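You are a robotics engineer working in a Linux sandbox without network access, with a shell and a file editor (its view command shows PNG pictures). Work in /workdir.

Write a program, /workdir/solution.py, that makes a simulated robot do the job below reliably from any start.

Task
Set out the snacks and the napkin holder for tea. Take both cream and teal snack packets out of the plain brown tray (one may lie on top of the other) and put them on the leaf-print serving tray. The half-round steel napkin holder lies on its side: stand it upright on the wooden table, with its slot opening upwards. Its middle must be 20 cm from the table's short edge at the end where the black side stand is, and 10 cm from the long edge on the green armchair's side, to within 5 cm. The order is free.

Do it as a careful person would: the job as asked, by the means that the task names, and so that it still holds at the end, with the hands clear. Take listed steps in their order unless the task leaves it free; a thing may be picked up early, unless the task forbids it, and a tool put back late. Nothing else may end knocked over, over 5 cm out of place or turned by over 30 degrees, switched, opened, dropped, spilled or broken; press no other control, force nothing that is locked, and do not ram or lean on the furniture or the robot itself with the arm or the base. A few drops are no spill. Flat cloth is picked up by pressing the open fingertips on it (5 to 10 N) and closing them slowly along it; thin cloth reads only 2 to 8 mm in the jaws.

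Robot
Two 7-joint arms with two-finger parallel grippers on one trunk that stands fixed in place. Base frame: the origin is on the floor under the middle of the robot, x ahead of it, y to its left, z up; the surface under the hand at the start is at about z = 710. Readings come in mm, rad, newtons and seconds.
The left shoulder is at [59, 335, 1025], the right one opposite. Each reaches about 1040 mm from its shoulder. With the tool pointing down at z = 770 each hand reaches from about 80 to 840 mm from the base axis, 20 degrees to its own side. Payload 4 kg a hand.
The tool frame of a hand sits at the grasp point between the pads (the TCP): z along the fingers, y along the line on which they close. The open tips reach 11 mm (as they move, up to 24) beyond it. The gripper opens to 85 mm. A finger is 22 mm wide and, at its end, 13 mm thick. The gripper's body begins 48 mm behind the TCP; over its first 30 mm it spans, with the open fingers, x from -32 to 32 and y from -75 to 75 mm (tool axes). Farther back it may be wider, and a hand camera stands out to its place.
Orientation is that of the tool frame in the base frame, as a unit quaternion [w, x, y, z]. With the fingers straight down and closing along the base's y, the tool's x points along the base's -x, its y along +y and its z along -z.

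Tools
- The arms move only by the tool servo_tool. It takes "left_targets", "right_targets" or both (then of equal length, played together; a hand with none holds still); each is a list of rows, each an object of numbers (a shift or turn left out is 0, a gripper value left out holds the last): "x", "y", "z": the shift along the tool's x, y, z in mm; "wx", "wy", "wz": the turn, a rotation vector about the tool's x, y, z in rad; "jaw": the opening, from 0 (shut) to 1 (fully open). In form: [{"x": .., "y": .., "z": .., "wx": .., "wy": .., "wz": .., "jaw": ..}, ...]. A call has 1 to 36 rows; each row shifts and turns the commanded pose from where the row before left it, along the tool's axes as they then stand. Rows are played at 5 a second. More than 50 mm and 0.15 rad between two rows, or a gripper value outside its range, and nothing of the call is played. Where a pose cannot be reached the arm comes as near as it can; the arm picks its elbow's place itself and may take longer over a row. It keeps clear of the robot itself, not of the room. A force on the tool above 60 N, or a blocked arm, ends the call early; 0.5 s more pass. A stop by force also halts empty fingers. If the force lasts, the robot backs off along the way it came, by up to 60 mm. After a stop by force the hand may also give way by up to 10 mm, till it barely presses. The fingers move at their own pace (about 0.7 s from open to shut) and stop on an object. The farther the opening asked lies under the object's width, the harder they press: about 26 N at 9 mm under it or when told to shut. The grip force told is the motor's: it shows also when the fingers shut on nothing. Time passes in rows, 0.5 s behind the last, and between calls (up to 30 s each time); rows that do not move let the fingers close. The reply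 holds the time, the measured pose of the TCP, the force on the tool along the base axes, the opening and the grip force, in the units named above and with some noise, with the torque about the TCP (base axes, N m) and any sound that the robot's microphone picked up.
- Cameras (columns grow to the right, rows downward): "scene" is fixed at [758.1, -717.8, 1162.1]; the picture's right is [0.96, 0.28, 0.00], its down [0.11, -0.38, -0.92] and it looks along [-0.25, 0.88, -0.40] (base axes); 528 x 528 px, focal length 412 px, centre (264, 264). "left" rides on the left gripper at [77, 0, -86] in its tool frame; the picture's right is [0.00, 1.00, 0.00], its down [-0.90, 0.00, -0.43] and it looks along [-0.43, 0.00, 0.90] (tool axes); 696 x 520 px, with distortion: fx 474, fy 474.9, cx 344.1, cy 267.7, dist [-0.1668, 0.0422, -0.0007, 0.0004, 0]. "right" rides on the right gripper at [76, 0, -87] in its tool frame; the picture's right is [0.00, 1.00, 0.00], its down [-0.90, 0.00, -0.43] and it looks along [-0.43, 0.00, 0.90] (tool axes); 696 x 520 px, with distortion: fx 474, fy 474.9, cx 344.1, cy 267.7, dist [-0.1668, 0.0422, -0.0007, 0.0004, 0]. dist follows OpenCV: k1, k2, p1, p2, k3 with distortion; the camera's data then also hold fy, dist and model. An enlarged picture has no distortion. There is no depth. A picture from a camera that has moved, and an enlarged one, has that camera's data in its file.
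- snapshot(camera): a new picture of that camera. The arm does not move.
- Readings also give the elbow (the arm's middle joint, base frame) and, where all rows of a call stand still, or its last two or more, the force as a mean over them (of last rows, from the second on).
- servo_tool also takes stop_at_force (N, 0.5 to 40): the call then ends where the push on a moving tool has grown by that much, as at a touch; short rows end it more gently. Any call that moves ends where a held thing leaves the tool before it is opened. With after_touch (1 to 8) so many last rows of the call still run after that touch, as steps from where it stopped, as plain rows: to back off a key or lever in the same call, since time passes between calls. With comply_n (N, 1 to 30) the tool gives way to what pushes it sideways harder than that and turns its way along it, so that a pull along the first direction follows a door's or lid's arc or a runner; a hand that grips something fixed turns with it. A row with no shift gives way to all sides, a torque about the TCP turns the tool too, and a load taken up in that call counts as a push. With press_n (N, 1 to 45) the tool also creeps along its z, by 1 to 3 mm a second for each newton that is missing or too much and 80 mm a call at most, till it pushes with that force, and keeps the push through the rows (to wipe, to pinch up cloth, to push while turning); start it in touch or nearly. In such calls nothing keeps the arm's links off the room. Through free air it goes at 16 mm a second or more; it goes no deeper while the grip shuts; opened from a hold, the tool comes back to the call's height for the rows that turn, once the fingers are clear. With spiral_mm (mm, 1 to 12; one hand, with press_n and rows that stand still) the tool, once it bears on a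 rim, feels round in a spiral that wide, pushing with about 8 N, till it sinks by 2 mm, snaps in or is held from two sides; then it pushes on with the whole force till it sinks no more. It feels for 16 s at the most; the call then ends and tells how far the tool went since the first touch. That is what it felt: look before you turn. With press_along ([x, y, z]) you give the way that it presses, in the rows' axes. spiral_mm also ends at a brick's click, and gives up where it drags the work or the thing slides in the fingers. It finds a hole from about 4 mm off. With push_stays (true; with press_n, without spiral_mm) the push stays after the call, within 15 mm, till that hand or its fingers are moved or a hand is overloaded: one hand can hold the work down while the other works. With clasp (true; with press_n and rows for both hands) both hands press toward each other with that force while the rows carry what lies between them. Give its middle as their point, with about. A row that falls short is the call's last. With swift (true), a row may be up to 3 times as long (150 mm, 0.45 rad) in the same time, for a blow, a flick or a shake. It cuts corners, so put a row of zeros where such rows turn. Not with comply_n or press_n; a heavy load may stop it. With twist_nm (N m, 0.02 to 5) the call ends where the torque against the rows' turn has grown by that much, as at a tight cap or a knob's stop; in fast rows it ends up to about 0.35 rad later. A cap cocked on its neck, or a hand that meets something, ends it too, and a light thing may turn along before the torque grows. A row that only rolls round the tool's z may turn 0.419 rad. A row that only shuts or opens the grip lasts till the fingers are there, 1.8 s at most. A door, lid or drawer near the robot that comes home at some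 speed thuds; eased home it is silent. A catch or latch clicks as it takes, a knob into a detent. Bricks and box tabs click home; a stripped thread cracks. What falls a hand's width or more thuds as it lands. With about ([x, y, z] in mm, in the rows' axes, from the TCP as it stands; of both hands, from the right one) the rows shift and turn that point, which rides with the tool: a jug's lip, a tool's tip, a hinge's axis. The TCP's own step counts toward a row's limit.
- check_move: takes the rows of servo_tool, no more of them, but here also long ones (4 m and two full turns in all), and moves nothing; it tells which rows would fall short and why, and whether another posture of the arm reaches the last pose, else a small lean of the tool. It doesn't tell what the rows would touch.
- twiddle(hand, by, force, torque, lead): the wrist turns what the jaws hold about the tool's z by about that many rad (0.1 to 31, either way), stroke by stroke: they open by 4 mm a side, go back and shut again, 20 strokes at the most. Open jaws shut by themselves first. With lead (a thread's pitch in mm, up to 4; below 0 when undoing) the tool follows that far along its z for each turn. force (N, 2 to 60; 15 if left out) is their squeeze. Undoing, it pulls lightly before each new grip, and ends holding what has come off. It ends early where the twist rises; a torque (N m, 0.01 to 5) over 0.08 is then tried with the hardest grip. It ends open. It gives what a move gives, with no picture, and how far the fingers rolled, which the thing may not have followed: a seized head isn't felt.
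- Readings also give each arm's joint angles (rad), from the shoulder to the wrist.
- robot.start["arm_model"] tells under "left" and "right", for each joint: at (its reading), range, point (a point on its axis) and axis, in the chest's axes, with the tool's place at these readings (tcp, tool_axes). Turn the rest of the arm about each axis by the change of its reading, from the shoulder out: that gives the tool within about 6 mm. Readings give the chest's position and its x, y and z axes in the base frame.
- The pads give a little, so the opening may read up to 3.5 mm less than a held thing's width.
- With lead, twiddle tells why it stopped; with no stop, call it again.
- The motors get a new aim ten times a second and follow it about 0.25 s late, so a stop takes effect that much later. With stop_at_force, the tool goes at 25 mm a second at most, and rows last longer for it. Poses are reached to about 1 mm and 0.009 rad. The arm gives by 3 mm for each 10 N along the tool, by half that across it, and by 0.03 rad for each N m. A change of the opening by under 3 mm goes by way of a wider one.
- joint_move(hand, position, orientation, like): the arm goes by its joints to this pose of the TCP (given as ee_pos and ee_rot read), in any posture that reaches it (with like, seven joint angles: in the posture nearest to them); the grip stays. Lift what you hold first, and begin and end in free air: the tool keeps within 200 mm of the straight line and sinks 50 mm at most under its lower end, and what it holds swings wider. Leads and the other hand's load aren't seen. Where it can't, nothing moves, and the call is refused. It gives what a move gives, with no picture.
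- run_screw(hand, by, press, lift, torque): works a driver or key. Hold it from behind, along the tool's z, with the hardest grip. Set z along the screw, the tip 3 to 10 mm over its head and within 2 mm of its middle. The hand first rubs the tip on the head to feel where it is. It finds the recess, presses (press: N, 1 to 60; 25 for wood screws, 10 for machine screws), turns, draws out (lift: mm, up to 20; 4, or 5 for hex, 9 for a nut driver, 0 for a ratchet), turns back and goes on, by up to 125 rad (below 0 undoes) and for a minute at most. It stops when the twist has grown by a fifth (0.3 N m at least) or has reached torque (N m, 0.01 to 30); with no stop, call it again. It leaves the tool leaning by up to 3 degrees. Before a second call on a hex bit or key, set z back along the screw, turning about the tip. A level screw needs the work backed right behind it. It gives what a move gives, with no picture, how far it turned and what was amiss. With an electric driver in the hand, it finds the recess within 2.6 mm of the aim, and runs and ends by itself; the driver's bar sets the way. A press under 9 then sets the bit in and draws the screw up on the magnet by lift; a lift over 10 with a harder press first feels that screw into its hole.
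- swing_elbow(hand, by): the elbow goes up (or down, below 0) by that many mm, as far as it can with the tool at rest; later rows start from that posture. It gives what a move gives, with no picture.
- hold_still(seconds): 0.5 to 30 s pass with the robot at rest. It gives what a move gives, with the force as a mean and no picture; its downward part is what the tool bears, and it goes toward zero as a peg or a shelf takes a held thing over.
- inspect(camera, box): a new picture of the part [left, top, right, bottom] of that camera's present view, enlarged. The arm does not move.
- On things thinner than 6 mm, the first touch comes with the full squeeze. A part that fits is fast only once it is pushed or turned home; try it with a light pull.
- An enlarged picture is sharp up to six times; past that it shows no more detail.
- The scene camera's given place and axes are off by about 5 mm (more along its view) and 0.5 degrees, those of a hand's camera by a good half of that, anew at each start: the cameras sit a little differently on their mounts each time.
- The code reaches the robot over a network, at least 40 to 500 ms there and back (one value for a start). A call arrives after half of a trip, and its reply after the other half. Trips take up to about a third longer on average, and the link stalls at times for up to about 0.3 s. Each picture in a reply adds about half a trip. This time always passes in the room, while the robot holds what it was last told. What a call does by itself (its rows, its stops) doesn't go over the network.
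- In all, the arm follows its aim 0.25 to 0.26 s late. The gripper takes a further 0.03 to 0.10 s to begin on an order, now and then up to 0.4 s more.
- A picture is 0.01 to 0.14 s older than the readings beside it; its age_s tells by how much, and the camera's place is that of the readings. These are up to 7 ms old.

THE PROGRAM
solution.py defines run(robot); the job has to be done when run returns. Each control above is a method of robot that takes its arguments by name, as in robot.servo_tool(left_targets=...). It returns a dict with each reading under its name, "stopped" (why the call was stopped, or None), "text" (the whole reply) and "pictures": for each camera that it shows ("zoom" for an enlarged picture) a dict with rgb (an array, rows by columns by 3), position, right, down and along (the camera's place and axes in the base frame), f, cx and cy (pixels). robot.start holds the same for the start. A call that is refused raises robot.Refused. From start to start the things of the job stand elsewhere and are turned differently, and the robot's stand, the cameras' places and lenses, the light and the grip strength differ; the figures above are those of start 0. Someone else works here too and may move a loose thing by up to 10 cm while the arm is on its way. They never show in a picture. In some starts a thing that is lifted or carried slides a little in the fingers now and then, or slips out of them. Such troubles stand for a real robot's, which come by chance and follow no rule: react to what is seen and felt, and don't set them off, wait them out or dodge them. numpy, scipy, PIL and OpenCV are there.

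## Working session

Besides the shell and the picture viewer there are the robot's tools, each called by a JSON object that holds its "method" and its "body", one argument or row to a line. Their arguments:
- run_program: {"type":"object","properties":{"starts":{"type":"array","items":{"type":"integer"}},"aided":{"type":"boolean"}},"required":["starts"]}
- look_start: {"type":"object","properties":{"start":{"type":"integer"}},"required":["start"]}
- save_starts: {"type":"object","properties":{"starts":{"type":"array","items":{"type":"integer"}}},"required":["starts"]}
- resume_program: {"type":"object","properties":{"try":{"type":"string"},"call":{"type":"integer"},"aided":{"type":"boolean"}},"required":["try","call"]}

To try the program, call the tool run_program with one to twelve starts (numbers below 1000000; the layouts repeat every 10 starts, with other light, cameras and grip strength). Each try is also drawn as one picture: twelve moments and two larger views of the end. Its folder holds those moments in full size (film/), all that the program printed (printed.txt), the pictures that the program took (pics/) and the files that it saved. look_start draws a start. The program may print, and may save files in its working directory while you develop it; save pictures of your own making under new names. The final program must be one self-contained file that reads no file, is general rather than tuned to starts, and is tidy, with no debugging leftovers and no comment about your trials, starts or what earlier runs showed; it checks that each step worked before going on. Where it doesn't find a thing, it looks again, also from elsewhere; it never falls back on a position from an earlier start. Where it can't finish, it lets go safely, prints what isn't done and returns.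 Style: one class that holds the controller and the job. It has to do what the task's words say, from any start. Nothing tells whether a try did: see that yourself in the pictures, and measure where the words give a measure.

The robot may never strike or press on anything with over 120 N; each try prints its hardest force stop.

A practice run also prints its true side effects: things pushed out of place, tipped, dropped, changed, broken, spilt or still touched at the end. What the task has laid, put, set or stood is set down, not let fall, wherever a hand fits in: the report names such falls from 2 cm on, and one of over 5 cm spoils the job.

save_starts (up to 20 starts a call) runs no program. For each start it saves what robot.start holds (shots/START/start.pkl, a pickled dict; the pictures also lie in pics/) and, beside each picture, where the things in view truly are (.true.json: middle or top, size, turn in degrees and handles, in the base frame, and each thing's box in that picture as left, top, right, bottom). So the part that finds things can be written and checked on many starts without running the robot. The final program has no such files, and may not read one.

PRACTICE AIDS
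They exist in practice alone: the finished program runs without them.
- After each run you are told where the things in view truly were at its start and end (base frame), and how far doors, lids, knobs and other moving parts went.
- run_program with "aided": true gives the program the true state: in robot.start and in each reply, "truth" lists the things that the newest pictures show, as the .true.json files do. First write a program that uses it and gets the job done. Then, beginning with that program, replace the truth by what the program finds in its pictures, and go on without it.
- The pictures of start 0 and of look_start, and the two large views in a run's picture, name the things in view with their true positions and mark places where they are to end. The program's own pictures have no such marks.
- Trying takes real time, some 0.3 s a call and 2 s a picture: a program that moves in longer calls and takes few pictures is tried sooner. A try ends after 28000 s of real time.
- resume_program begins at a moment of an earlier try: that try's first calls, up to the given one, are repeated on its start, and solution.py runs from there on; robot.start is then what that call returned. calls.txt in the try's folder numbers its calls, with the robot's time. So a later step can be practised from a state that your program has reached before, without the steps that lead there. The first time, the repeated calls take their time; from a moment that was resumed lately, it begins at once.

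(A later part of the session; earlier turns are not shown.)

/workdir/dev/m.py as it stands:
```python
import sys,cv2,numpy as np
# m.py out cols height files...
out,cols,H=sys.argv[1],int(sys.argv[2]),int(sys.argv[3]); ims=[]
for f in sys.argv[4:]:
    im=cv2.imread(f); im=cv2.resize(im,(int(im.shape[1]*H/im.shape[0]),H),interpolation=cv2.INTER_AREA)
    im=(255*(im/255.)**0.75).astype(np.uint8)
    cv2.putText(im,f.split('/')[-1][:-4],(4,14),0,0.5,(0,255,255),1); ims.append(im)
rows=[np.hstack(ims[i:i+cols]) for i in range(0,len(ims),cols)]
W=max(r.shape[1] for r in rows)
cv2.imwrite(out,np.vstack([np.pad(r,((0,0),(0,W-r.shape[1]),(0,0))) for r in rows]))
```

```bash
cd /workdir/runs && cut -c1-190 013_start11/log.txt | grep -v truth
```

```text
   7.8 l travel<park<make_room<look [ 588.  255. 1089.] F [0.1, -0.7, -0.5] M0.03 o 85.3 g 0.0 el [ 153.  325. 1433.] 
  15.7 r travel<look<search_corner<survey [ 767. -110. 1089.] F [0.3, -0.1, -0.5] M0.00 o 85.6 g 0.3 el [ 348. -251. 1322.] 
  15.7    find 1 corner [1.42, 1.55] [([926.0, 49.0, 710.0], 0.0)]
  20.7 r travel<look<search_tray<survey [ 388. -303. 1090.] F [0.9, 0.2, -0.4] M0.03 o 85.6 g 0.2 el [ -54. -346. 1433.] 
  20.7    find 2 tray [0.88, 0.98] [([321.0, -310.0, 725.0], 100.0)]
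  20.7    find 3 lying [1.2, 1.16] [([567.0, 302.0, 735.0], 218.0)]
  27.9 r travel<pass_over<holder_step<persist [ 503. -256.  898.] F [0.0, 0.5, -0.2] M0.02 o 85.6 g 0.1 el [ 210. -621. 1291.] 
  35.6 l travel<take_lying<pass_over<holder_step [568. 302. 885.] F [-0.3, 0.1, 0.0] M0.05 o 85.3 g 0.0 el [ 304.  322. 1365.] 
  35.6    find 4 lying [1.18, 1.07] [([573.0, 309.0, 735.0], 218.0)]
  37.7 l move<take_lying<pass_over [574. 309. 806.] F [0.1, -0.4, -0.3] M0.02 o 85.3 g 0.1 el [ 347.  325. 1332.] 
  37.7    find 5 lying [1.14, 1.01] [([574.0, 310.0, 735.0], 218.0)]
  37.7    offset 3.375
  39.8 l move<take_lying<pass_over [575. 308. 761.] F [0.3, -0.3, -0.5] M0.04 o 85.3 g 0.2 el [ 372.  322. 1309.] 
  42.2 l move<take_lying<pass_over [575. 306. 730.] F [0.1, 0.1, -0.4] M0.01 o 85.3 g 0.0 el [ 386.  325. 1290.] 
  43.7 l grip<take_lying<pass_over [575. 306. 731.] F [0.1, -0.3, 0.0] M0.09 o 75.6 g 32.8 el [ 386.  325. 1290.] 
  45.5 l move<carry<take_lying [577. 307. 793.] F [0.4, 0.3, -1.2] M0.06 o 75.6 g 32.7 el [ 354.  324. 1326.] 
  48.5 l move<carry<pass_over [576.  47. 795.] F [-0.4, 0.0, -1.9] M0.03 o 75.6 g 32.1 el [ 326.  119. 1276.] 
  51.9 l move<carry<pass_over [ 690. -113.  791.] F [-0.7, -0.1, -0.9] M0.03 o 75.6 g 32.1 el [ 419.  182. 1191.] 
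  53.6 r move<close_on_faces<pass_over [ 613. -151.  809.] F [0.5, -0.5, -0.9] M0.03 o 52.5 g 0.0 el [ 381. -520. 1212.] 
  56.2 r move<close_on_faces<pass_over [ 643. -124.  788.] F [-0.7, -0.3, 0.1] M0.02 o 52.5 g 0.2 el [ 409. -494. 1193.] 
  58.0 r grip<close_on_faces<pass_over [ 643. -124.  788.] F [-1.2, 0.0, 0.8] M0.20 o 22.8 g 32.6 el [ 409. -494. 1193.] 
  59.0 l grip<pass_over<holder_step [ 689. -113.  792.] F [-0.7, 0.7, -0.1] M0.03 o 85.1 g 0.0 el [ 416.  184. 1196.] 
  60.9 l move<back_off<pass_over [679. -32. 875.] F [-0.2, 0.0, 0.3] M0.03 o 85.1 g 0.1 el [ 386.  228. 1268.] 
  63.1 r move<carry<stand [ 778. -160.  773.] F [0.4, 0.2, 0.0] M0.04 o 22.8 g 32.2 el [ 401. -259. 1260.] 
  65.6 r move<set_down<stand [ 782. -164.  748.] F [-0.5, -0.8, 0.1] M0.08 o 22.8 g 32.7 el [ 414. -256. 1238.] 10 (right hand): the force on the tool changed by as mu
  67.2 r grip<set_down<stand [ 782. -164.  748.] F [-0.4, 0.1, 0.1] M0.01 o 52.0 g 0.0 el [ 414. -256. 1238.] 
  69.4 r move<back_off<set_down [ 693. -186.  840.] F [0.5, 0.8, -0.2] M0.05 o 52.0 g 0.1 el [ 338. -279. 1334.] 
  73.3 l travel<park<make_room<look [ 588.  255. 1090.] F [0.5, 0.6, 0.4] M0.04 o 85.1 g 0.1 el [ 152.  322. 1433.] 
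  74.2 r move<travel<look [ 692. -185.  880.] F [-0.4, -0.9, -0.2] M0.02 o 52.0 g 0.1 el [ 312. -284. 1361.] 
  79.2 r travel<look<find_holder<holder_step [ 781. -162. 1089.] F [0.2, 0.8, 0.3] M0.05 o 52.0 g 0.0 el [ 348. -270. 1324.] 
  80.4 r grip<travel<look [ 781. -162. 1089.] F [0.0, -0.5, -0.2] M0.03 o 85.4 g 0.1 el [ 348. -270. 1324.] 
  80.4    find 6 lying [0.64] []
  80.4    find 6 upright [1.03, 1.06] [([828.0, -149.0, 718.0], 13.0)]
  85.2 r travel<park<packet_step<persist [ 520. -580. 1031.] F [-0.1, -0.7, 0.4] M0.01 o 85.4 g 0.0 el [ 312. -510. 1308.] 
  85.2    find 7 tray [1.26, 1.33] [([323.0, -306.0, 725.0], 101.0)]
  85.2    find 7 packet [0.29] []
  85.2    find 8 packet [1.3, 1.35] [([606.0, 171.0, 735.0], -1.0)]
  91.9 l travel<measure_packet<pinch<serve [640. 202. 896.] F [0.5, 0.4, 0.2] M0.02 o 85.1 g 0.1 el [ 358.  320. 1324.] 
  91.9    find 9 packet [1.24, 1.18] [([601.0, 180.0, 735.0], -1.0)]
  93.6 l move<measure_packet<pinch [575. 204. 850.] F [0.4, 0.2, 0.1] M0.04 o 85.1 g 0.1 el [ 329.  325. 1344.] 
  93.6    top 752.0
  93.6    find 10 packet [1.39, 1.31] [([607.0, 178.0, 752.0], -1.0)]
  95.9 l move<pinch<serve [610. 179. 782.] F [0.2, 0.4, -0.4] M0.03 o 85.1 g 0.2 el [ 382.  306. 1293.] 
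  98.5 l move<pinch<serve [607. 181. 748.] F [0.1, -1.9, 1.3] M0.02 o 85.1 g 0.4 el [ 396.  303. 1275.] 
 101.7 l pinch<serve<packet_step [606. 183. 762.] F [0.6, 0.0, 1.3] M0.04 o 10.3 g 4.0 el [ 390.  304. 1283.] 
 103.0 l move<pinch<serve [605. 183. 794.] F [0.2, -0.4, -0.7] M0.04 o 10.1 g 3.2 el [ 376.  308. 1300.] 
 104.2 l move<serve<packet_step [606. 183. 813.] F [0.4, 0.3, 0.5] M0.02 o 10.1 g 2.8 el [ 370.  310. 1311.] 
 106.3 l move<serve<packet_step [605. -22. 812.] F [-0.4, -0.2, 0.1] M0.04 o 10.1 g 3.1 el [ 372.  183. 1265.] 
 106.3    find 11 tray [1.27, 1.35] [([324.0, -306.0, 725.0], 101.0)]
 110.6 l move<serve<packet_step [ 334. -366.  795.] F [0.6, 0.5, 0.0] M0.04 o 10.1 g 2.4 el [ 208.  -30. 1186.] 
 110.6    find 12 tray [1.02, 1.1] [([326.0, -307.0, 725.0], 100.0)]
 114.5 l move<set_down<serve [ 338. -367.  748.] F [-0.5, -0.2, 1.9] M0.04 o 10.1 g 2.8 el [ 209.  -39. 1164.] 
 116.3 l grip<set_down<serve [ 338. -367.  746.] F [-0.6, 0.6, 0.0] M0.06 o 59.7 g 0.0 el [ 209.  -36. 1161.] 
 117.8 l move<back_off<set_down [ 337. -353.  815.] F [0.8, -0.7, -0.5] M0.03 o 59.7 g 0.1 el [ 205.  -20. 1209.] 
 119.0 l move<travel<park [ 336. -357.  881.] F [0.1, 0.4, 0.1] M0.03 o 59.7 g 0.1 el [ 200.  -12. 1222.] 
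 122.5 l travel<park<packet_step<persist [ 588.  256. 1090.] F [0.7, -0.1, 0.0] M0.03 o 59.7 g 0.1 el [ 153.  323. 1437.] 
 123.4 l grip<travel<park [ 588.  255. 1089.] F [-0.7, 0.3, -0.7] M0.06 o 85.2 g 0.0 el [ 153.  323. 1437.] 
 123.4    find 13 tray [1.21, 1.25] [([325.0, -305.0, 725.0], 101.0)]
 123.4    find 13 packet [0.93, 0.94] [([330.0, -379.0, 735.0], 17.0)]
 123.4    find 14 packet [1.25, 1.43] [([608.0, 175.0, 735.0], 0.0)]
 129.8 l travel<measure_packet<pinch<serve [643. 174. 899.] F [-0.2, -0.9, 0.3] M0.04 o 85.2 g 0.1 el [ 358.  259. 1314.] 
 129.8    find 15 packet [1.4, 1.37] [([609.0, 175.0, 735.0], 1.0)]
 131.4 l move<measure_packet<pinch [584. 174. 850.] F [0.1, -0.2, -0.8] M0.03 o 85.2 g 0.1 el [ 336.  255. 1336.] 
 131.4    top 732.0
 131.4    find 16 packet [1.36, 1.28] [([606.0, 175.0, 732.0], 1.0)]
 133.7 l move<pinch<serve [606. 176. 767.] F [0.5, -0.3, -0.5] M0.05 o 85.2 g 0.1 el [ 379.  248. 1283.] 
 136.4 l move<pinch<serve [606. 175. 727.] F [-0.4, 0.5, 5.6] M0.04 o 85.7 g 1.2 el [ 396.  243. 1262.] 
 139.3 l pinch<serve<packet_step [606. 174. 741.] F [0.1, -0.5, 5.0] M0.03 o 10.6 g 4.2 el [ 393.  241. 1270.] 
 140.6 l move<pinch<serve [604. 175. 770.] F [-0.6, -0.2, -1.3] M0.03 o 10.3 g 3.3 el [ 380.  242. 1287.] 
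 142.0 l move<serve<packet_step [604. 175. 811.] F [-0.9, -0.1, -0.5] M0.02 o 10.3 g 3.4 el [ 364.  249. 1307.] 
 144.0 l move<serve<packet_step [606. -19. 812.] F [0.4, -1.1, -0.3] M0.05 o 10.3 g 3.4 el [ 363.  140. 1245.] 
 144.0    find 17 tray [1.22, 1.26] [([325.0, -305.0, 725.0], 101.0)]
 147.7 l move<serve<packet_step [ 314. -248.  794.] F [0.8, 0.1, -0.2] M0.02 o 10.3 g 3.6 el [ 199.    3. 1254.] 
 147.7    find 18 tray [1.07, 1.13] [([323.0, -306.0, 725.0], 102.0)]
 151.7 l move<set_down<serve [ 310. -240.  745.] F [-0.1, -0.9, 0.2] M0.07 o 10.3 g 2.8 el [ 197.   -6. 1237.] 
 153.5 l grip<set_down<serve [ 310. -239.  745.] F [-0.1, 0.2, 0.6] M0.03 o 60.5 g 0.1 el [ 197.   -6. 1237.] 
 155.1 l move<back_off<set_down [ 309. -241.  815.] F [0.4, 0.4, -0.1] M0.05 o 60.5 g 0.1 el [ 191.   14. 1268.] 
 156.2 l move<travel<park [ 310. -238.  883.] F [0.2, -0.4, -0.3] M0.04 o 60.5 g 0.1 el [ 182.   32. 1294.] 
 159.9 l travel<park<packet_step<persist [ 588.  255. 1090.] F [-0.4, -0.4, -0.1] M0.02 o 60.5 g 0.1 el [ 152.  320. 1435.] 
 161.0 l grip<travel<park [ 588.  255. 1090.] F [-0.3, -0.3, 0.0] M0.04 o 85.2 g 0.0 el [ 152.  320. 1435.] 
 161.0    find 19 tray [1.14, 1.19] [([324.0, -305.0, 725.0], 101.0)]
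 161.0    find 19 packet [0.95, 0.95, 0.65] [([329.0, -379.0, 735.0], 17.0), ([319.0, -255.0, 735.0], 17.0)]
 165.0 r travel<look<find_holder<holder_step [ 780. -161. 1089.] F [0.3, 0.8, -0.5] M0.06 o 85.4 g 0.1 el [ 351. -267. 1321.] 
 165.0    find 20 lying [0.62] []
 165.0    find 20 upright [1.02, 1.05] [([828.0, -150.0, 718.0], 13.0)]
```

```bash
cd /workdir/runs && cut -c1-190 013_start0/log.txt | grep -v truth | sed -n 45,85p; echo; cut -c1-190 013_start5/log.txt | sed -n 52,135p
```

```text
 105.3 l pinch<serve<packet_step [655. 169. 759.] F [-0.3, 0.3, 0.6] M0.02 o 13.5 g 0.1 el [ 406.  248. 1246.] 
 106.7 l move<pinch<serve [656. 169. 785.] F [0.3, -0.3, 0.2] M0.02 o 13.5 g 0.1 el [ 401.  251. 1258.] 4 (left hand): the held thing left the tool; the comman
 106.7 LET GO
 108.6 l grip<let_go<let_go [656. 169. 786.] F [0.5, -0.6, 0.0] M0.02 o 43.3 g 0.0 el [ 399.  252. 1260.] 
 110.7 l move<back_off<let_go [656. 170. 897.] F [-0.4, 0.5, 0.2] M0.06 o 43.3 g 0.1 el [ 371.  260. 1303.] 
 115.2 l travel<park<packet_step<persist [ 588.  255. 1090.] F [-0.4, 0.1, 0.2] M0.03 o 43.3 g 0.1 el [ 151.  322. 1435.] 
 116.4 l grip<travel<park [ 588.  255. 1089.] F [-0.9, -0.2, 0.8] M0.01 o 85.2 g 0.0 el [ 151.  322. 1438.] 
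 116.4    find 11 tray [0.97, 1.1] [([437.0, -143.0, 725.0], 2.0)]
 116.4    find 11 packet [0.25] []
 116.4    find 12 packet [1.16, 1.29] [([661.0, 174.0, 735.0], -1.0)]
 122.8 l travel<measure_packet<pinch<serve [696. 173. 899.] F [0.4, 0.0, -0.6] M0.01 o 85.2 g 0.0 el [ 400.  257. 1264.] 
 122.8    find 13 packet [1.23, 1.25] [([659.0, 170.0, 735.0], -1.0)]
 124.5 l move<measure_packet<pinch [634. 171. 850.] F [-0.7, 0.9, -0.4] M0.03 o 85.2 g 0.0 el [ 367.  258. 1303.] 
 124.5    top None
 126.0 l move<travel<measure_packet [634. 171. 879.] F [0.0, 0.6, 0.0] M0.04 o 85.2 g 0.2 el [ 360.  262. 1311.] 
 127.7 l travel<measure_packet<pinch<serve [694. 169. 900.] F [-0.1, 0.1, 0.0] M0.04 o 85.2 g 0.0 el [ 396.  256. 1266.] 
 127.7    find 15 packet [1.26, 1.25] [([659.0, 169.0, 735.0], -1.0)]
 129.4 l move<measure_packet<pinch [634. 168. 851.] F [-0.1, -0.6, -0.2] M0.03 o 85.2 g 0.0 el [ 368.  255. 1303.] 
 129.4    top None
 131.0 l move<travel<measure_packet [635. 169. 881.] F [0.7, -0.1, 0.5] M0.03 o 85.2 g 0.0 el [ 357.  259. 1313.] 
 132.7 l travel<measure_packet<pinch<serve [694. 169. 900.] F [0.8, 0.9, -1.1] M0.05 o 85.2 g 0.0 el [ 398.  258. 1267.] 
 132.7    find 17 packet [1.25, 1.24] [([659.0, 170.0, 735.0], -1.0)]
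 134.3 l move<measure_packet<pinch [632. 170. 851.] F [-0.4, -0.1, 0.2] M0.02 o 85.2 g 0.2 el [ 365.  256. 1301.] 
 134.3    top None
 134.3 LET GO
 136.1 l move<travel<park [633. 170. 880.] F [0.4, -0.3, -0.3] M0.02 o 85.2 g 0.0 el [ 355.  261. 1314.] 
 140.6 l travel<park<packet_step<persist [ 588.  255. 1089.] F [-0.5, 0.8, 0.8] M0.02 o 85.2 g 0.1 el [ 154.  318. 1432.] 
 140.6    find 19 tray [0.96, 1.09] [([437.0, -144.0, 725.0], 2.0)]
 140.6    find 19 packet [0.23] []
 140.6    find 20 packet [1.22, 1.3] [([661.0, 174.0, 735.0], -1.0)]
 146.7 l travel<measure_packet<pinch<serve [696. 173. 899.] F [0.1, 0.0, -0.7] M0.01 o 85.2 g 0.0 el [ 400.  256. 1263.] 
 146.7    find 21 packet [1.23, 1.24] [([660.0, 170.0, 735.0], -1.0)]
 148.3 l move<measure_packet<pinch [633. 170. 850.] F [0.5, 0.5, -0.2] M0.01 o 85.2 g 0.1 el [ 368.  258. 1300.] 
 148.3    top None
 149.9 l move<travel<measure_packet [635. 171. 881.] F [0.2, -0.3, -0.2] M0.03 o 85.2 g 0.2 el [ 357.  262. 1313.] 
 151.7 l travel<measure_packet<pinch<serve [695. 170. 900.] F [-0.4, -0.4, 0.4] M0.05 o 85.2 g 0.1 el [ 400.  254. 1264.] 
 151.7    find 23 packet [1.26, 1.23] [([660.0, 170.0, 735.0], -1.0)]
 153.3 l move<measure_packet<pinch [635. 171. 849.] F [0.0, -0.3, 0.3] M0.02 o 85.2 g 0.1 el [ 368.  254. 1301.] 
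 153.3    top None
 154.8 l move<travel<measure_packet [636. 168. 880.] F [0.6, 0.2, -0.5] M0.01 o 85.2 g 0.1 el [ 360.  255. 1311.] 
 156.5 l travel<measure_packet<pinch<serve [695. 170. 900.] F [-0.2, 0.0, -0.2] M0.04 o 85.2 g 0.0 el [ 396.  256. 1266.] 

 125.0 r travel<look<find_holder<holder_step [ 782. -164. 1089.] F [0.3, -0.3, -0.1] M0.02 o 52.0 g 0.1 el [ 348. -272. 1324.] 
 126.5 r grip<travel<look [ 781. -163. 1090.] F [0.4, -0.1, -0.4] M0.03 o 85.2 g 0.0 el [ 350. -274. 1323.] 
 126.5    truth [('snack ', [611.0, 178.0, 742.0], 89.0, 0), ('snack ', [611.0, 177.0, 723.0], 90.0, 0), ('napkin', [841.0, -150.0, 748.0], -167.0, 0)]
 126.5    find 9 lying [0.62] []
 126.5    find 9 upright [1.1, 1.16] [([841.0, -149.0, 718.0], 13.0)]
 131.4 r travel<park<packet_step<persist [ 519. -581. 1030.] F [-0.1, 0.4, 0.3] M0.02 o 85.2 g 0.0 el [ 305. -472. 1336.] 
 131.4    truth [('snack ', [611.0, 178.0, 742.0], 89.0, 0), ('snack ', [611.0, 177.0, 723.0], 90.0, 0), ('napkin', [841.0, -150.0, 748.0], -167.0, 0), ('leaf-p', [315.0, -451.0, 718.0], -90
 131.4    find 10 tray [1.21, 1.27] [([318.0, -449.0, 725.0], 88.0)]
 131.4    find 10 packet [0.45] []
 131.4    truth [('snack ', [611.0, 178.0, 742.0], 89.0, 0), ('snack ', [611.0, 177.0, 723.0], 90.0, 0), ('napkin', [841.0, -150.0, 748.0], -167.0, 0), ('leaf-p', [315.0, -451.0, 718.0], -90
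 131.4    find 11 packet [1.2, 1.37] [([611.0, 183.0, 735.0], -1.0)]
 139.9 l travel<measure_packet<pinch<serve [647. 252. 884.] F [-0.1, -1.2, -0.1] M0.06 o 85.4 g 0.1 el [ 366.  409. 1303.] 
 139.9    truth [('snack ', [611.0, 178.0, 742.0], 89.0, 0), ('snack ', [611.0, 177.0, 723.0], 90.0, 0), ('napkin', [841.0, -150.0, 748.0], -167.0, 0), ('leaf-p', [315.0, -451.0, 718.0], -90
 139.9    find 12 packet [1.31, 1.33] [([613.0, 175.0, 735.0], -1.0)]
 142.2 l move<measure_packet<pinch [589. 226. 841.] F [-0.2, 0.2, -0.2] M0.03 o 85.4 g 0.1 el [ 350.  405. 1320.] 
 142.2    truth [('snack ', [611.0, 178.0, 742.0], 89.0, 0), ('snack ', [611.0, 177.0, 723.0], 90.0, 0), ('napkin', [841.0, -150.0, 748.0], -167.0, 0), ('leaf-p', [315.0, -451.0, 718.0], -90
 142.2    top 748.0
 142.2    find 13 packet [1.33, 1.36] [([615.0, 178.0, 748.0], -1.0)]
 145.1 l move<pinch<serve [614. 180. 780.] F [0.3, 0.7, 0.0] M0.02 o 85.4 g 0.1 el [ 395.  380. 1275.] 
 148.0 l move<pinch<serve [615. 181. 747.] F [0.1, -0.2, 1.2] M0.03 o 85.4 g 0.0 el [ 410.  384. 1253.] 
 151.6 l pinch<serve<packet_step [616. 188. 758.] F [-0.8, -0.7, 2.2] M0.04 o 12.6 g 5.9 el [ 407.  388. 1258.] 
 154.1 l move<pinch<serve [614. 187. 790.] F [-0.3, -0.9, -1.4] M0.03 o 13.9 g 1.8 el [ 387.  385. 1280.] 4 (left hand): the held thing left the tool; the comman
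 154.1 LET GO
 155.5 l grip<let_go<let_go [614. 187. 790.] F [0.4, -0.5, -0.4] M0.04 o 44.0 g 0.1 el [ 387.  385. 1280.] 
 157.8 l move<back_off<let_go [614. 233. 890.] F [0.7, 0.4, 0.2] M0.03 o 44.0 g 0.1 el [ 344.  406. 1323.] 
 163.7 l travel<park<packet_step<persist [ 588.  255. 1090.] F [0.3, 0.8, -0.9] M0.01 o 44.0 g 0.1 el [ 153.  322. 1434.] 
 165.2 l grip<travel<park [ 588.  255. 1089.] F [-0.9, 0.5, 0.1] M0.02 o 85.2 g 0.0 el [ 153.  322. 1434.] 
 165.2    truth [('snack ', [590.0, 173.0, 741.0], None, None), ('snack ', [611.0, 178.0, 723.0], None, None), ('napkin', [841.0, -150.0, 748.0], -167.0, 0), ('leaf-p', [315.0, -451.0, 718.0
 165.2    find 14 tray [1.19, 1.26] [([318.0, -449.0, 725.0], 88.0)]
 165.2    find 14 packet [0.47] []
 165.2    truth [('snack ', [590.0, 173.0, 741.0], None, None), ('snack ', [611.0, 178.0, 723.0], None, None), ('napkin', [841.0, -150.0, 748.0], -167.0, 0), ('leaf-p', [315.0, -451.0, 718.0
 165.2    find 15 packet [0.95, 0.97] [([620.0, 174.0, 735.0], 11.0)]
 173.0 l travel<measure_packet<pinch<serve [641. 249. 885.] F [-0.2, 0.2, 0.0] M0.03 o 85.2 g 0.1 el [ 347.  407. 1322.] 
 173.0    truth [('snack ', [590.0, 173.0, 741.0], None, None), ('snack ', [611.0, 178.0, 723.0], None, None), ('napkin', [841.0, -150.0, 748.0], -167.0, 0), ('leaf-p', [315.0, -451.0, 718.0
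 173.0    find 16 packet [1.01, 1.0] [([625.0, 169.0, 735.0], 11.0)]
 175.2 l move<measure_packet<pinch [589. 212. 840.] F [0.1, -0.8, -0.6] M0.02 o 85.2 g 0.1 el [ 338.  394. 1333.] 
 175.2    truth [('snack ', [590.0, 173.0, 741.0], None, None), ('snack ', [611.0, 178.0, 723.0], None, None), ('napkin', [841.0, -150.0, 748.0], -167.0, 0), ('leaf-p', [315.0, -451.0, 718.0
 175.2    top 732.0
 175.2    find 17 packet [0.96, 0.97] [([621.0, 168.0, 732.0], 9.0)]
 178.0 l move<pinch<serve [623. 172. 762.] F [0.4, 0.1, 0.5] M0.03 o 85.2 g 0.0 el [ 397.  375. 1272.] 
 180.8 l move<pinch<serve [622. 172. 733.] F [-0.3, 0.1, 4.4] M0.19 o 85.2 g 0.0 el [ 410.  383. 1249.] 
 183.7 l pinch<serve<packet_step [620. 178. 746.] F [-3.5, -0.4, 8.8] M0.17 o 9.6 g 15.7 el [ 405.  385. 1260.] 
 185.4 l move<pinch<serve [620. 177. 773.] F [-1.1, 0.4, -0.2] M0.05 o 13.8 g 4.3 el [ 392.  380. 1281.] 
 187.0 l move<serve<packet_step [620. 178. 811.] F [0.4, -0.5, -1.4] M0.04 o 13.8 g 4.2 el [ 373.  376. 1299.] 
 189.4 l move<serve<packet_step [618. -22. 813.] F [-0.7, -0.3, -0.9] M0.04 o 13.3 g 2.9 el [ 381.  239. 1281.] 
 189.4    truth [('snack ', [609.0, -27.0, 795.0], None, None), ('snack ', [630.0, 63.0, 745.0], None, None), ('napkin', [841.0, -150.0, 748.0], -167.0, 0), ('leaf-p', [315.0, -451.0, 718.0]
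 189.4    find 18 tray [1.19, 1.27] [([318.0, -449.0, 725.0], 88.0)]
 195.3 l move<serve<packet_step [ 317. -503.  800.] F [-0.6, -0.2, -0.4] M0.02 o 13.3 g 3.2 el [ 230.  -28. 1162.] 
 195.3    truth [('snack ', [307.0, -511.0, 782.0], None, None), ('snack ', [630.0, 62.0, 745.0], None, None), ('napkin', [841.0, -150.0, 748.0], -167.0, 0), ('leaf-p', [315.0, -451.0, 718.0
 195.3    find 19 tray [1.11, 1.16] [([317.0, -449.0, 725.0], 89.0)]
 200.3 l move<set_down<serve [ 318. -498.  746.] F [-0.4, -0.2, 0.5] M0.03 o 13.3 g 2.9 el [ 239.  -35. 1131.] 
 202.4 l grip<set_down<serve [ 317. -498.  745.] F [0.1, 0.1, 0.4] M0.07 o 60.3 g 0.0 el [ 240.  -33. 1134.] 
 204.2 l move<back_off<set_down [ 318. -453.  799.] F [0.3, -0.7, 0.5] M0.01 o 60.3 g 0.1 el [ 250.   -0. 1208.] 
 205.9 l move<travel<park [ 320. -454.  880.] F [0.4, 0.2, 0.1] M0.06 o 60.3 g 0.0 el [ 228.   15. 1248.] 
 209.5 l travel<park<packet_step<persist [ 588.  256. 1089.] F [0.8, -0.4, -0.2] M0.02 o 60.3 g 0.0 el [ 154.  322. 1433.] 
 210.9 l grip<travel<park [ 588.  255. 1089.] F [-0.4, 0.0, -0.3] M0.03 o 85.2 g 0.1 el [ 154.  322. 1433.] 
 210.9    truth [('snack ', [316.0, -505.0, 725.0], None, None), ('snack ', [630.0, 62.0, 745.0], None, None), ('napkin', [841.0, -150.0, 748.0], -167.0, 0), ('leaf-p', [315.0, -451.0, 718.0
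 210.9    find 20 tray [1.15, 1.19] [([318.0, -449.0, 725.0], 88.0)]
 210.9    find 20 packet [0.97, 1.02] [([329.0, -508.0, 735.0], 326.0)]
 210.9    truth [('snack ', [316.0, -505.0, 725.0], None, None), ('snack ', [630.0, 62.0, 745.0], None, None), ('napkin', [841.0, -150.0, 748.0], -167.0, 0), ('leaf-p', [315.0, -451.0, 718.0
 210.9    find 21 packet [0.86, 0.89] [([636.0, 68.0, 735.0], 307.0)]
 217.9 l travel<measure_packet<pinch<serve [589.  77. 897.] F [0.3, -0.7, -0.6] M0.03 o 85.2 g 0.0 el [ 293.  174. 1340.] 
 217.9    truth [('snack ', [316.0, -505.0, 725.0], None, None), ('snack ', [630.0, 62.0, 745.0], None, None), ('napkin', [841.0, -150.0, 748.0], -167.0, 0), ('leaf-p', [315.0, -451.0, 718.0
 217.9    find 22 packet [0.75, 0.9] [([628.0, 70.0, 735.0], 306.0)]
 220.1 l move<measure_packet<pinch [628.  37. 847.] F [0.2, -0.3, 0.4] M0.04 o 85.2 g 0.1 el [ 335.  143. 1283.] 
 220.1    truth [('snack ', [316.0, -505.0, 725.0], None, None), ('snack ', [630.0, 62.0, 745.0], None, None), ('napkin', [841.0, -150.0, 748.0], -167.0, 0), ('leaf-p', [315.0, -451.0, 718.0
 220.1    top None
 222.3 l move<travel<measure_packet [629.  38. 881.] F [0.0, 0.6, 0.2] M0.05 o 85.2 g 0.1 el [ 327.  148. 1294.] 
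 224.0 l travel<measure_packet<pinch<serve [582.  81. 898.] F [0.4, -0.2, 0.1] M0.02 o 85.2 g 0.2 el [ 289.  179. 1342.] 
 224.0    truth [('snack ', [316.0, -505.0, 725.0], None, None), ('snack ', [630.0, 62.0, 745.0], None, None), ('napkin', [841.0, -150.0, 748.0], -167.0, 0), ('leaf-p', [315.0, -451.0, 718.0
 224.0    find 24 packet [0.77, 0.91] [([630.0, 67.0, 735.0], 304.0)]
 226.5 l move<measure_packet<pinch [626.  34. 847.] F [-0.8, 0.7, -0.9] M0.08 o 85.2 g 0.0 el [ 333.  141. 1284.] 
 226.5    truth [('snack ', [316.0, -505.0, 725.0], None, None), ('snack ', [630.0, 62.0, 745.0], None, None), ('napkin', [841.0, -150.0, 748.0], -167.0, 0), ('leaf-p', [315.0, -451.0, 718.0
 226.5    top None
 228.5 l move<travel<measure_packet [627.  33. 882.] F [0.3, 0.9, 1.3] M0.03 o 85.2 g 0.0 el [ 326.  146. 1294.] 
 230.3 l travel<measure_packet<pinch<serve [585.  78. 898.] F [0.7, 0.3, -0.2] M0.04 o 85.2 g 0.0 el [ 291.  176. 1342.] 
 230.3    truth [('snack ', [316.0, -505.0, 725.0], None, None), ('snack ', [630.0, 62.0, 745.0], None, None), ('napkin', [841.0, -150.0, 748.0], -167.0, 0), ('leaf-p', [315.0, -451.0, 718.0
 230.3    find 26 packet [0.76, 0.9] [([626.0, 72.0, 735.0], 304.0)]
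 232.6 l move<measure_packet<pinch [620.  41. 847.] F [-0.4, -0.2, -0.7] M0.04 o 85.2 g 0.0 el [ 330.  147. 1294.] 
 232.6    truth [('snack ', [316.0, -505.0, 725.0], None, None), ('snack ', [630.0, 62.0, 745.0], None, None), ('napkin', [841.0, -150.0, 748.0], -167.0, 0), ('leaf-p', [315.0, -451.0, 718.0
 232.6    top 746.0
 232.6    find 27 packet [0.56] []
 232.6 LET GO
 234.7 l move<travel<park [620.  40. 880.] F [0.0, 0.6, -0.2] M0.05 o 85.2 g 0.0 el [ 323.  154. 1305.] 
```

```bash
cd /workdir/runs && cut -c1-190 013_start0/log.txt | grep -v truth | sed -n 34,46p; echo; cut -c1-170 013_start5/log.txt | grep -v truth| sed -n '8,50p;125,200p'; cd ../dev; python m.py v.png 4 300 ../runs/013_start0/x{09,10,13,14}.png ../runs/013_start5/x{12,13,15,16,17,18,21,22}.png
```

```text
  87.5 r travel<park<packet_step<persist [ 520. -580. 1030.] F [0.5, 0.3, 0.3] M0.01 o 85.3 g 0.0 el [ 284. -554. 1304.] 
  87.5    find 7 tray [0.96, 1.07] [([436.0, -143.0, 725.0], 2.0)]
  87.5    find 7 packet [0.25] []
  87.5    find 8 packet [1.15, 1.33] [([665.0, 171.0, 735.0], -1.0)]
  93.9 l travel<measure_packet<pinch<serve [700. 170. 900.] F [0.3, -0.5, -0.3] M0.02 o 85.3 g 0.0 el [ 401.  254. 1259.] 
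  93.9    find 9 packet [1.09, 0.99] [([650.0, 176.0, 735.0], -1.0)]
  95.7 l move<measure_packet<pinch [624. 177. 851.] F [0.0, -0.6, -0.5] M0.02 o 85.3 g 0.0 el [ 361.  263. 1311.] 
  95.7    top 754.0
  95.7    find 10 packet [1.25, 1.19] [([656.0, 170.0, 754.0], -1.0)]
  97.9 l move<pinch<serve [658. 172. 787.] F [0.0, -1.2, 0.0] M0.07 o 85.3 g 0.0 el [ 402.  252. 1259.] 
 100.9 l move<pinch<serve [656. 169. 746.] F [0.2, 1.0, 1.1] M0.06 o 85.3 g 0.3 el [ 413.  245. 1242.] 
 105.3 l pinch<serve<packet_step [655. 169. 759.] F [-0.3, 0.3, 0.6] M0.02 o 13.5 g 0.1 el [ 406.  248. 1246.] 
 106.7 l move<pinch<serve [656. 169. 785.] F [0.3, -0.3, 0.2] M0.02 o 13.5 g 0.1 el [ 401.  251. 1258.] 4 (left hand): the held thing left the tool; the comman

  39.1 l travel<take_lying<pass_over<holder_step [573. 311. 886.] F [0.0, 0.4, -0.5] M0.02 o 85.2 g 0.1 el [ 309.  328. 1364.] 
  39.1    find 4 lying [1.24, 1.26] [([576.0, 301.0, 735.0], 218.0)]
  41.9 l move<take_lying<pass_over [577. 302. 804.] F [-0.1, 0.7, -0.7] M0.04 o 85.2 g 0.0 el [ 347.  320. 1327.] 
  41.9    find 5 lying [1.24, 1.25] [([575.0, 301.0, 735.0], 218.0)]
  41.9    offset -4.0
  44.7 l move<take_lying<pass_over [571. 305. 763.] F [-0.3, -0.3, -0.2] M0.04 o 85.2 g 0.0 el [ 368.  324. 1310.] 
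  47.6 l move<take_lying<pass_over [572. 303. 730.] F [-0.1, 0.5, -0.1] M0.05 o 85.2 g 0.1 el [ 388.  322. 1291.] 
  49.4 l grip<take_lying<pass_over [572. 303. 731.] F [0.0, -0.3, 1.6] M0.18 o 75.8 g 33.2 el [ 386.  321. 1293.] 
  52.0 l move<carry<take_lying [572. 303. 794.] F [-0.6, -0.7, -0.2] M0.01 o 59.6 g 0.1 el [ 354.  327. 1328.] 6 (left hand): the held thing left the tool; the comman
  52.0 LET GO
  53.5 l grip<let_go<let_go [572. 303. 794.] F [0.6, 0.2, -0.2] M0.02 o 85.2 g 0.1 el [ 354.  327. 1328.] 
  55.7 l move<back_off<let_go [570. 304. 903.] F [-0.3, 0.9, 0.0] M0.05 o 85.2 g 0.0 el [ 302.  332. 1373.] 
  63.6 l travel<look<find_holder<holder_step [ 540.  305. 1090.] F [0.3, -0.1, -0.8] M0.02 o 85.2 g 0.1 el [ 102.  328. 1445.] 
  63.6    find 6 lying [1.27, 1.31] [([566.0, 310.0, 735.0], 218.0)]
  74.1 l travel<take_lying<pass_over<holder_step [566. 309. 885.] F [-0.3, -0.3, -0.5] M0.02 o 85.2 g 0.1 el [ 306.  326. 1368.] 
  74.1    find 7 lying [1.27, 1.27] [([569.0, 298.0, 735.0], 218.0)]
  76.9 l move<take_lying<pass_over [569. 299. 807.] F [0.2, -0.2, -0.3] M0.04 o 85.2 g 0.1 el [ 344.  317. 1336.] 
  76.9    find 8 lying [1.26, 1.25] [([568.0, 299.0, 735.0], 218.0)]
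  76.9    offset -3.75
  79.8 l move<take_lying<pass_over [566. 302. 761.] F [0.3, -0.6, 0.3] M0.03 o 85.2 g 0.1 el [ 367.  320. 1313.] 
  82.5 l move<take_lying<pass_over [568. 303. 731.] F [-0.5, 0.2, 0.6] M0.05 o 85.2 g 0.0 el [ 382.  322. 1294.] 
  84.3 l grip<take_lying<pass_over [567. 303. 731.] F [0.2, 0.0, 0.5] M0.04 o 75.5 g 33.6 el [ 382.  322. 1294.] 
  86.4 l move<carry<take_lying [566. 302. 794.] F [-0.7, 0.2, -0.9] M0.02 o 75.5 g 33.9 el [ 344.  318. 1332.] 
  89.6 l move<carry<pass_over [566.  45. 790.] F [0.1, 0.7, -1.1] M0.04 o 75.5 g 32.6 el [ 317.  116. 1278.] 
  93.3 l move<carry<pass_over [ 691. -116.  795.] F [0.5, 0.2, -0.8] M0.05 o 75.5 g 32.2 el [ 414.  178. 1193.] 
  95.3 r move<close_on_faces<pass_over [ 613. -151.  810.] F [0.0, -0.2, 0.1] M0.04 o 52.6 g 0.0 el [ 383. -520. 1220.] 
  98.2 r move<close_on_faces<pass_over [ 642. -124.  788.] F [-0.6, -0.4, -0.5] M0.04 o 52.6 g 0.1 el [ 410. -492. 1193.] 
 100.4 r grip<close_on_faces<pass_over [ 642. -124.  788.] F [-0.8, -1.7, 0.2] M0.53 o 23.5 g 31.0 el [ 411. -485. 1200.] 
 101.6 l grip<pass_over<holder_step [ 690. -117.  795.] F [0.1, -0.3, -0.8] M0.01 o 85.4 g 0.1 el [ 412.  178. 1195.] 
 104.0 l move<back_off<pass_over [677. -33. 881.] F [-0.2, -0.3, 0.6] M0.05 o 85.4 g 0.1 el [ 385.  226. 1271.] 
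 106.3 r move<carry<stand [ 785. -164.  774.] F [0.1, 0.4, 0.2] M0.04 o 23.1 g 31.1 el [ 407. -260. 1255.] 
 109.3 r move<set_down<stand [ 784. -163.  743.] F [-0.1, -0.8, 1.6] M0.06 o 22.9 g 30.6 el [ 418. -254. 1231.] 11 (right hand): the force on the tool changed by as mu
 111.6 r grip<set_down<stand [ 784. -163.  743.] F [-0.3, 0.1, -1.0] M0.06 o 52.0 g 0.0 el [ 420. -257. 1233.] 
 114.0 r move<back_off<set_down [ 691. -186.  832.] F [0.0, 1.2, -0.5] M0.01 o 52.0 g 0.1 el [ 343. -274. 1331.] 
 118.2 l travel<park<make_room<look [ 588.  256. 1090.] F [0.1, -0.5, 1.1] M0.02 o 85.4 g 0.1 el [ 152.  327. 1436.] 
 119.7 r move<travel<look [ 693. -185.  881.] F [-1.1, -0.4, 0.3] M0.07 o 52.0 g 0.0 el [ 308. -282. 1362.] 
 125.0 r travel<look<find_holder<holder_step [ 782. -164. 1089.] F [0.3, -0.3, -0.1] M0.02 o 52.0 g 0.1 el [ 348. -272. 1324.] 
 126.5 r grip<travel<look [ 781. -163. 1090.] F [0.4, -0.1, -0.4] M0.03 o 85.2 g 0.0 el [ 350. -274. 1323.] 
 126.5    find 9 lying [0.62] []
 126.5    find 9 upright [1.1, 1.16] [([841.0, -149.0, 718.0], 13.0)]
 131.4 r travel<park<packet_step<persist [ 519. -581. 1030.] F [-0.1, 0.4, 0.3] M0.02 o 85.2 g 0.0 el [ 305. -472. 1336.] 
 131.4    find 10 tray [1.21, 1.27] [([318.0, -449.0, 725.0], 88.0)]
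 131.4    find 10 packet [0.45] []
 262.9    find 34 packet [0.75, 0.89] [([626.0, 72.0, 735.0], 306.0)]
 265.3 l move<measure_packet<pinch [624.  39. 850.] F [-0.6, 0.8, -0.3] M0.03 o 85.2 g 0.1 el [ 332.  147. 1290.] 
 265.3    top 746.0
 265.3    find 35 packet [0.57] []
 265.3 LET GO
 267.5 l move<travel<park [623.  39. 879.] F [0.3, -1.1, 0.9] M0.03 o 85.2 g 0.1 el [ 322.  150. 1303.] 
 272.1 l travel<park<packet_step<persist [ 588.  255. 1089.] F [-0.1, -1.1, -0.2] M0.04 o 85.2 g 0.1 el [ 153.  323. 1433.] 
 272.1    find 36 tray [1.13, 1.18] [([318.0, -449.0, 725.0], 88.0)]
 272.1    find 36 packet [0.96, 1.01] [([329.0, -508.0, 735.0], 326.0)]
 272.1    find 37 packet [0.85, 0.89] [([636.0, 69.0, 735.0], 307.0)]
 279.5 l travel<measure_packet<pinch<serve [589.  78. 897.] F [0.6, -0.2, -0.2] M0.01 o 85.2 g 0.1 el [ 296.  177. 1340.] 
 279.5    find 38 packet [0.75, 0.9] [([626.0, 74.0, 735.0], 306.0)]
 281.9 l move<measure_packet<pinch [622.  43. 846.] F [-0.3, 0.8, -0.5] M0.02 o 85.2 g 0.1 el [ 326.  148. 1290.] 
 281.9    top 748.0
 281.9    find 39 packet [0.57] []
 281.9 LET GO
 284.0 l move<travel<park [624.  42. 882.] F [0.0, 0.2, -0.6] M0.05 o 85.2 g 0.0 el [ 323.  153. 1301.] 
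 288.7 l travel<park<packet_step<persist [ 587.  255. 1090.] F [-0.4, 0.3, 0.3] M0.06 o 85.2 g 0.1 el [ 148.  324. 1434.] 
 288.7    find 40 tray [1.13, 1.18] [([318.0, -449.0, 725.0], 88.0)]
 288.7    find 40 packet [0.97, 1.02] [([329.0, -508.0, 735.0], 326.0)]
 288.7    find 41 packet [0.86, 0.89] [([635.0, 70.0, 735.0], 307.0)]
 295.6 l travel<measure_packet<pinch<serve [589.  79. 897.] F [-0.6, 0.2, 0.5] M0.03 o 85.2 g 0.1 el [ 291.  178. 1342.] 
 295.6    find 42 packet [0.75, 0.89] [([627.0, 72.0, 735.0], 306.0)]
 297.8 l move<measure_packet<pinch [624.  38. 848.] F [1.0, 0.1, 0.5] M0.02 o 85.2 g 0.1 el [ 330.  145. 1288.] 
 297.8    top 744.0
 297.8    find 43 packet [0.61, 0.77] [([630.0, 73.0, 744.0], 307.0)]
 300.8 l move<pinch<serve [629.  74. 778.] F [1.0, 1.2, 0.6] M0.07 o 85.2 g 0.0 el [ 351.  148. 1265.] 
 303.4 l move<pinch<serve [627.  70. 745.] F [-0.4, 0.1, 0.0] M0.02 o 85.2 g 0.2 el [ 359.  139. 1248.] 
 307.2 l pinch<serve<packet_step [625.  68. 763.] F [-1.3, -0.8, 5.9] M0.35 o 17.2 g 16.6 el [ 355.  140. 1260.] 
 309.3 l move<pinch<serve [626.  69. 793.] F [-0.7, -0.6, -0.2] M0.06 o 14.2 g 0.5 el [ 349.  154. 1276.] 
 311.5 l move<set_down<pinch [626.  68. 779.] F [0.0, -0.6, 1.5] M0.01 o 14.2 g 0.5 el [ 352.  149. 1265.] 7 (left hand): the force on the tool changed by as much
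 314.0 l grip<set_down<pinch [626.  68. 779.] F [-0.3, 0.2, 0.2] M0.05 o 60.6 g 0.1 el [ 352.  149. 1265.] 
 315.9 l move<back_off<set_down [615.  61. 846.] F [0.6, -0.2, 0.1] M0.02 o 60.6 g 0.1 el [ 321.  156. 1305.] 
 315.9 LET GO
 317.1 l move<travel<park [613.  60. 880.] F [-0.3, 0.7, -0.4] M0.04 o 60.6 g 0.1 el [ 318.  164. 1314.] 
 321.8 l travel<park<packet_step<persist [ 588.  254. 1089.] F [0.1, -0.6, 0.1] M0.04 o 60.6 g 0.0 el [ 152.  322. 1435.] 
 323.0 l grip<travel<park [ 588.  254. 1089.] F [0.2, 0.5, 0.0] M0.03 o 85.2 g 0.0 el [ 152.  322. 1435.] 
 323.0    find 44 tray [1.13, 1.19] [([318.0, -449.0, 725.0], 88.0)]
 323.0    find 44 packet [0.98, 1.02] [([329.0, -508.0, 735.0], 326.0)]
 323.0    find 45 packet [0.74, 0.77] [([630.0, 61.0, 735.0], 323.0)]
 331.3 l travel<measure_packet<pinch<serve [582.  57. 897.] F [-0.1, -0.1, -0.9] M0.02 o 85.2 g 0.1 el [ 301.  159. 1325.] 
 331.3    find 46 packet [0.94, 0.95] [([623.0, 59.0, 735.0], 320.0)]
 333.5 l move<measure_packet<pinch [630.  24. 847.] F [0.1, -0.3, 0.1] M0.04 o 85.2 g 0.0 el [ 344.  134. 1262.] 
 333.5    top 758.0
 333.5    find 47 packet [0.77, 0.85] [([631.0, 62.0, 758.0], 324.0)]
 336.1 l move<pinch<serve [629.  61. 792.] F [0.0, -0.4, -1.0] M0.07 o 85.2 g 0.1 el [ 356.  138. 1259.] 
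 339.8 l move<pinch<serve [630.  61. 742.] F [-0.2, 0.0, 0.3] M0.02 o 85.2 g 0.1 el [ 367.  134. 1230.] 
 344.1 l pinch<serve<packet_step [629.  60. 755.] F [0.5, 0.6, 0.3] M0.30 o 17.1 g 17.2 el [ 367.  135. 1235.] 
 346.2 l move<pinch<serve [628.  58. 787.] F [0.2, -0.7, -3.6] M0.16 o 16.4 g 10.2 el [ 356.  135. 1252.] 
 347.7 l move<serve<packet_step [629.  57. 812.] F [0.7, 0.5, -3.7] M0.12 o 15.6 g 7.8 el [ 352.  140. 1266.] 
 349.8 l move<serve<packet_step [629. -21. 810.] F [-1.4, -0.4, -3.3] M0.04 o 14.4 g 2.2 el [ 350.   97. 1224.] 
 349.8    find 48 tray [1.13, 1.18] [([318.0, -449.0, 725.0], 88.0)]
 356.6 l move<serve<packet_step [ 319. -367.  796.] F [-0.5, 0.3, -0.2] M0.04 o 13.7 g 0.5 el [ 260.   -7. 1174.] 
 356.6    find 49 tray [1.0, 1.05] [([317.0, -449.0, 725.0], 89.0)]
 361.4 l move<set_down<serve [ 319. -368.  747.] F [0.9, -0.4, 0.6] M0.04 o 13.7 g 0.4 el [ 264.  -13. 1148.] 
 363.5 l grip<set_down<serve [ 319. -368.  747.] F [-0.5, -0.6, 0.5] M0.04 o 59.7 g 0.0 el [ 264.  -13. 1148.] 
 365.3 l move<back_off<set_down [ 318. -356.  819.] F [-0.4, 0.2, -0.2] M0.02 o 59.7 g 0.0 el [ 259.    4. 1200.] 
 366.8 l move<travel<park [ 316. -354.  879.] F [0.0, -0.7, 0.9] M0.06 o 59.7 g 0.0 el [ 251.    8. 1222.] 
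 370.3 l travel<park<packet_step<persist [ 587.  255. 1089.] F [-1.1, 0.3, 0.4] M0.04 o 59.7 g 0.1 el [ 151.  324. 1436.] 
 371.7 l grip<travel<park [ 588.  255. 1089.] F [-0.2, 0.5, 0.0] M0.03 o 85.1 g 0.1 el [ 153.  324. 1436.] 
 371.7    find 50 tray [1.17, 1.2] [([318.0, -449.0, 725.0], 88.0)]
 371.7    find 50 packet [0.98, 1.03, 0.94] [([329.0, -508.0, 735.0], 326.0), ([332.0, -370.0, 735.0], 172.0)]
 376.4 r travel<look<find_holder<holder_step [ 781. -163. 1089.] F [-0.1, 0.3, 0.4] M0.03 o 85.2 g 0.1 el [ 350. -272. 1325.] 
 376.4    find 51 lying [0.62] []
 376.4    find 51 upright [1.08, 1.15] [([842.0, -149.0, 718.0], 13.0)]
```

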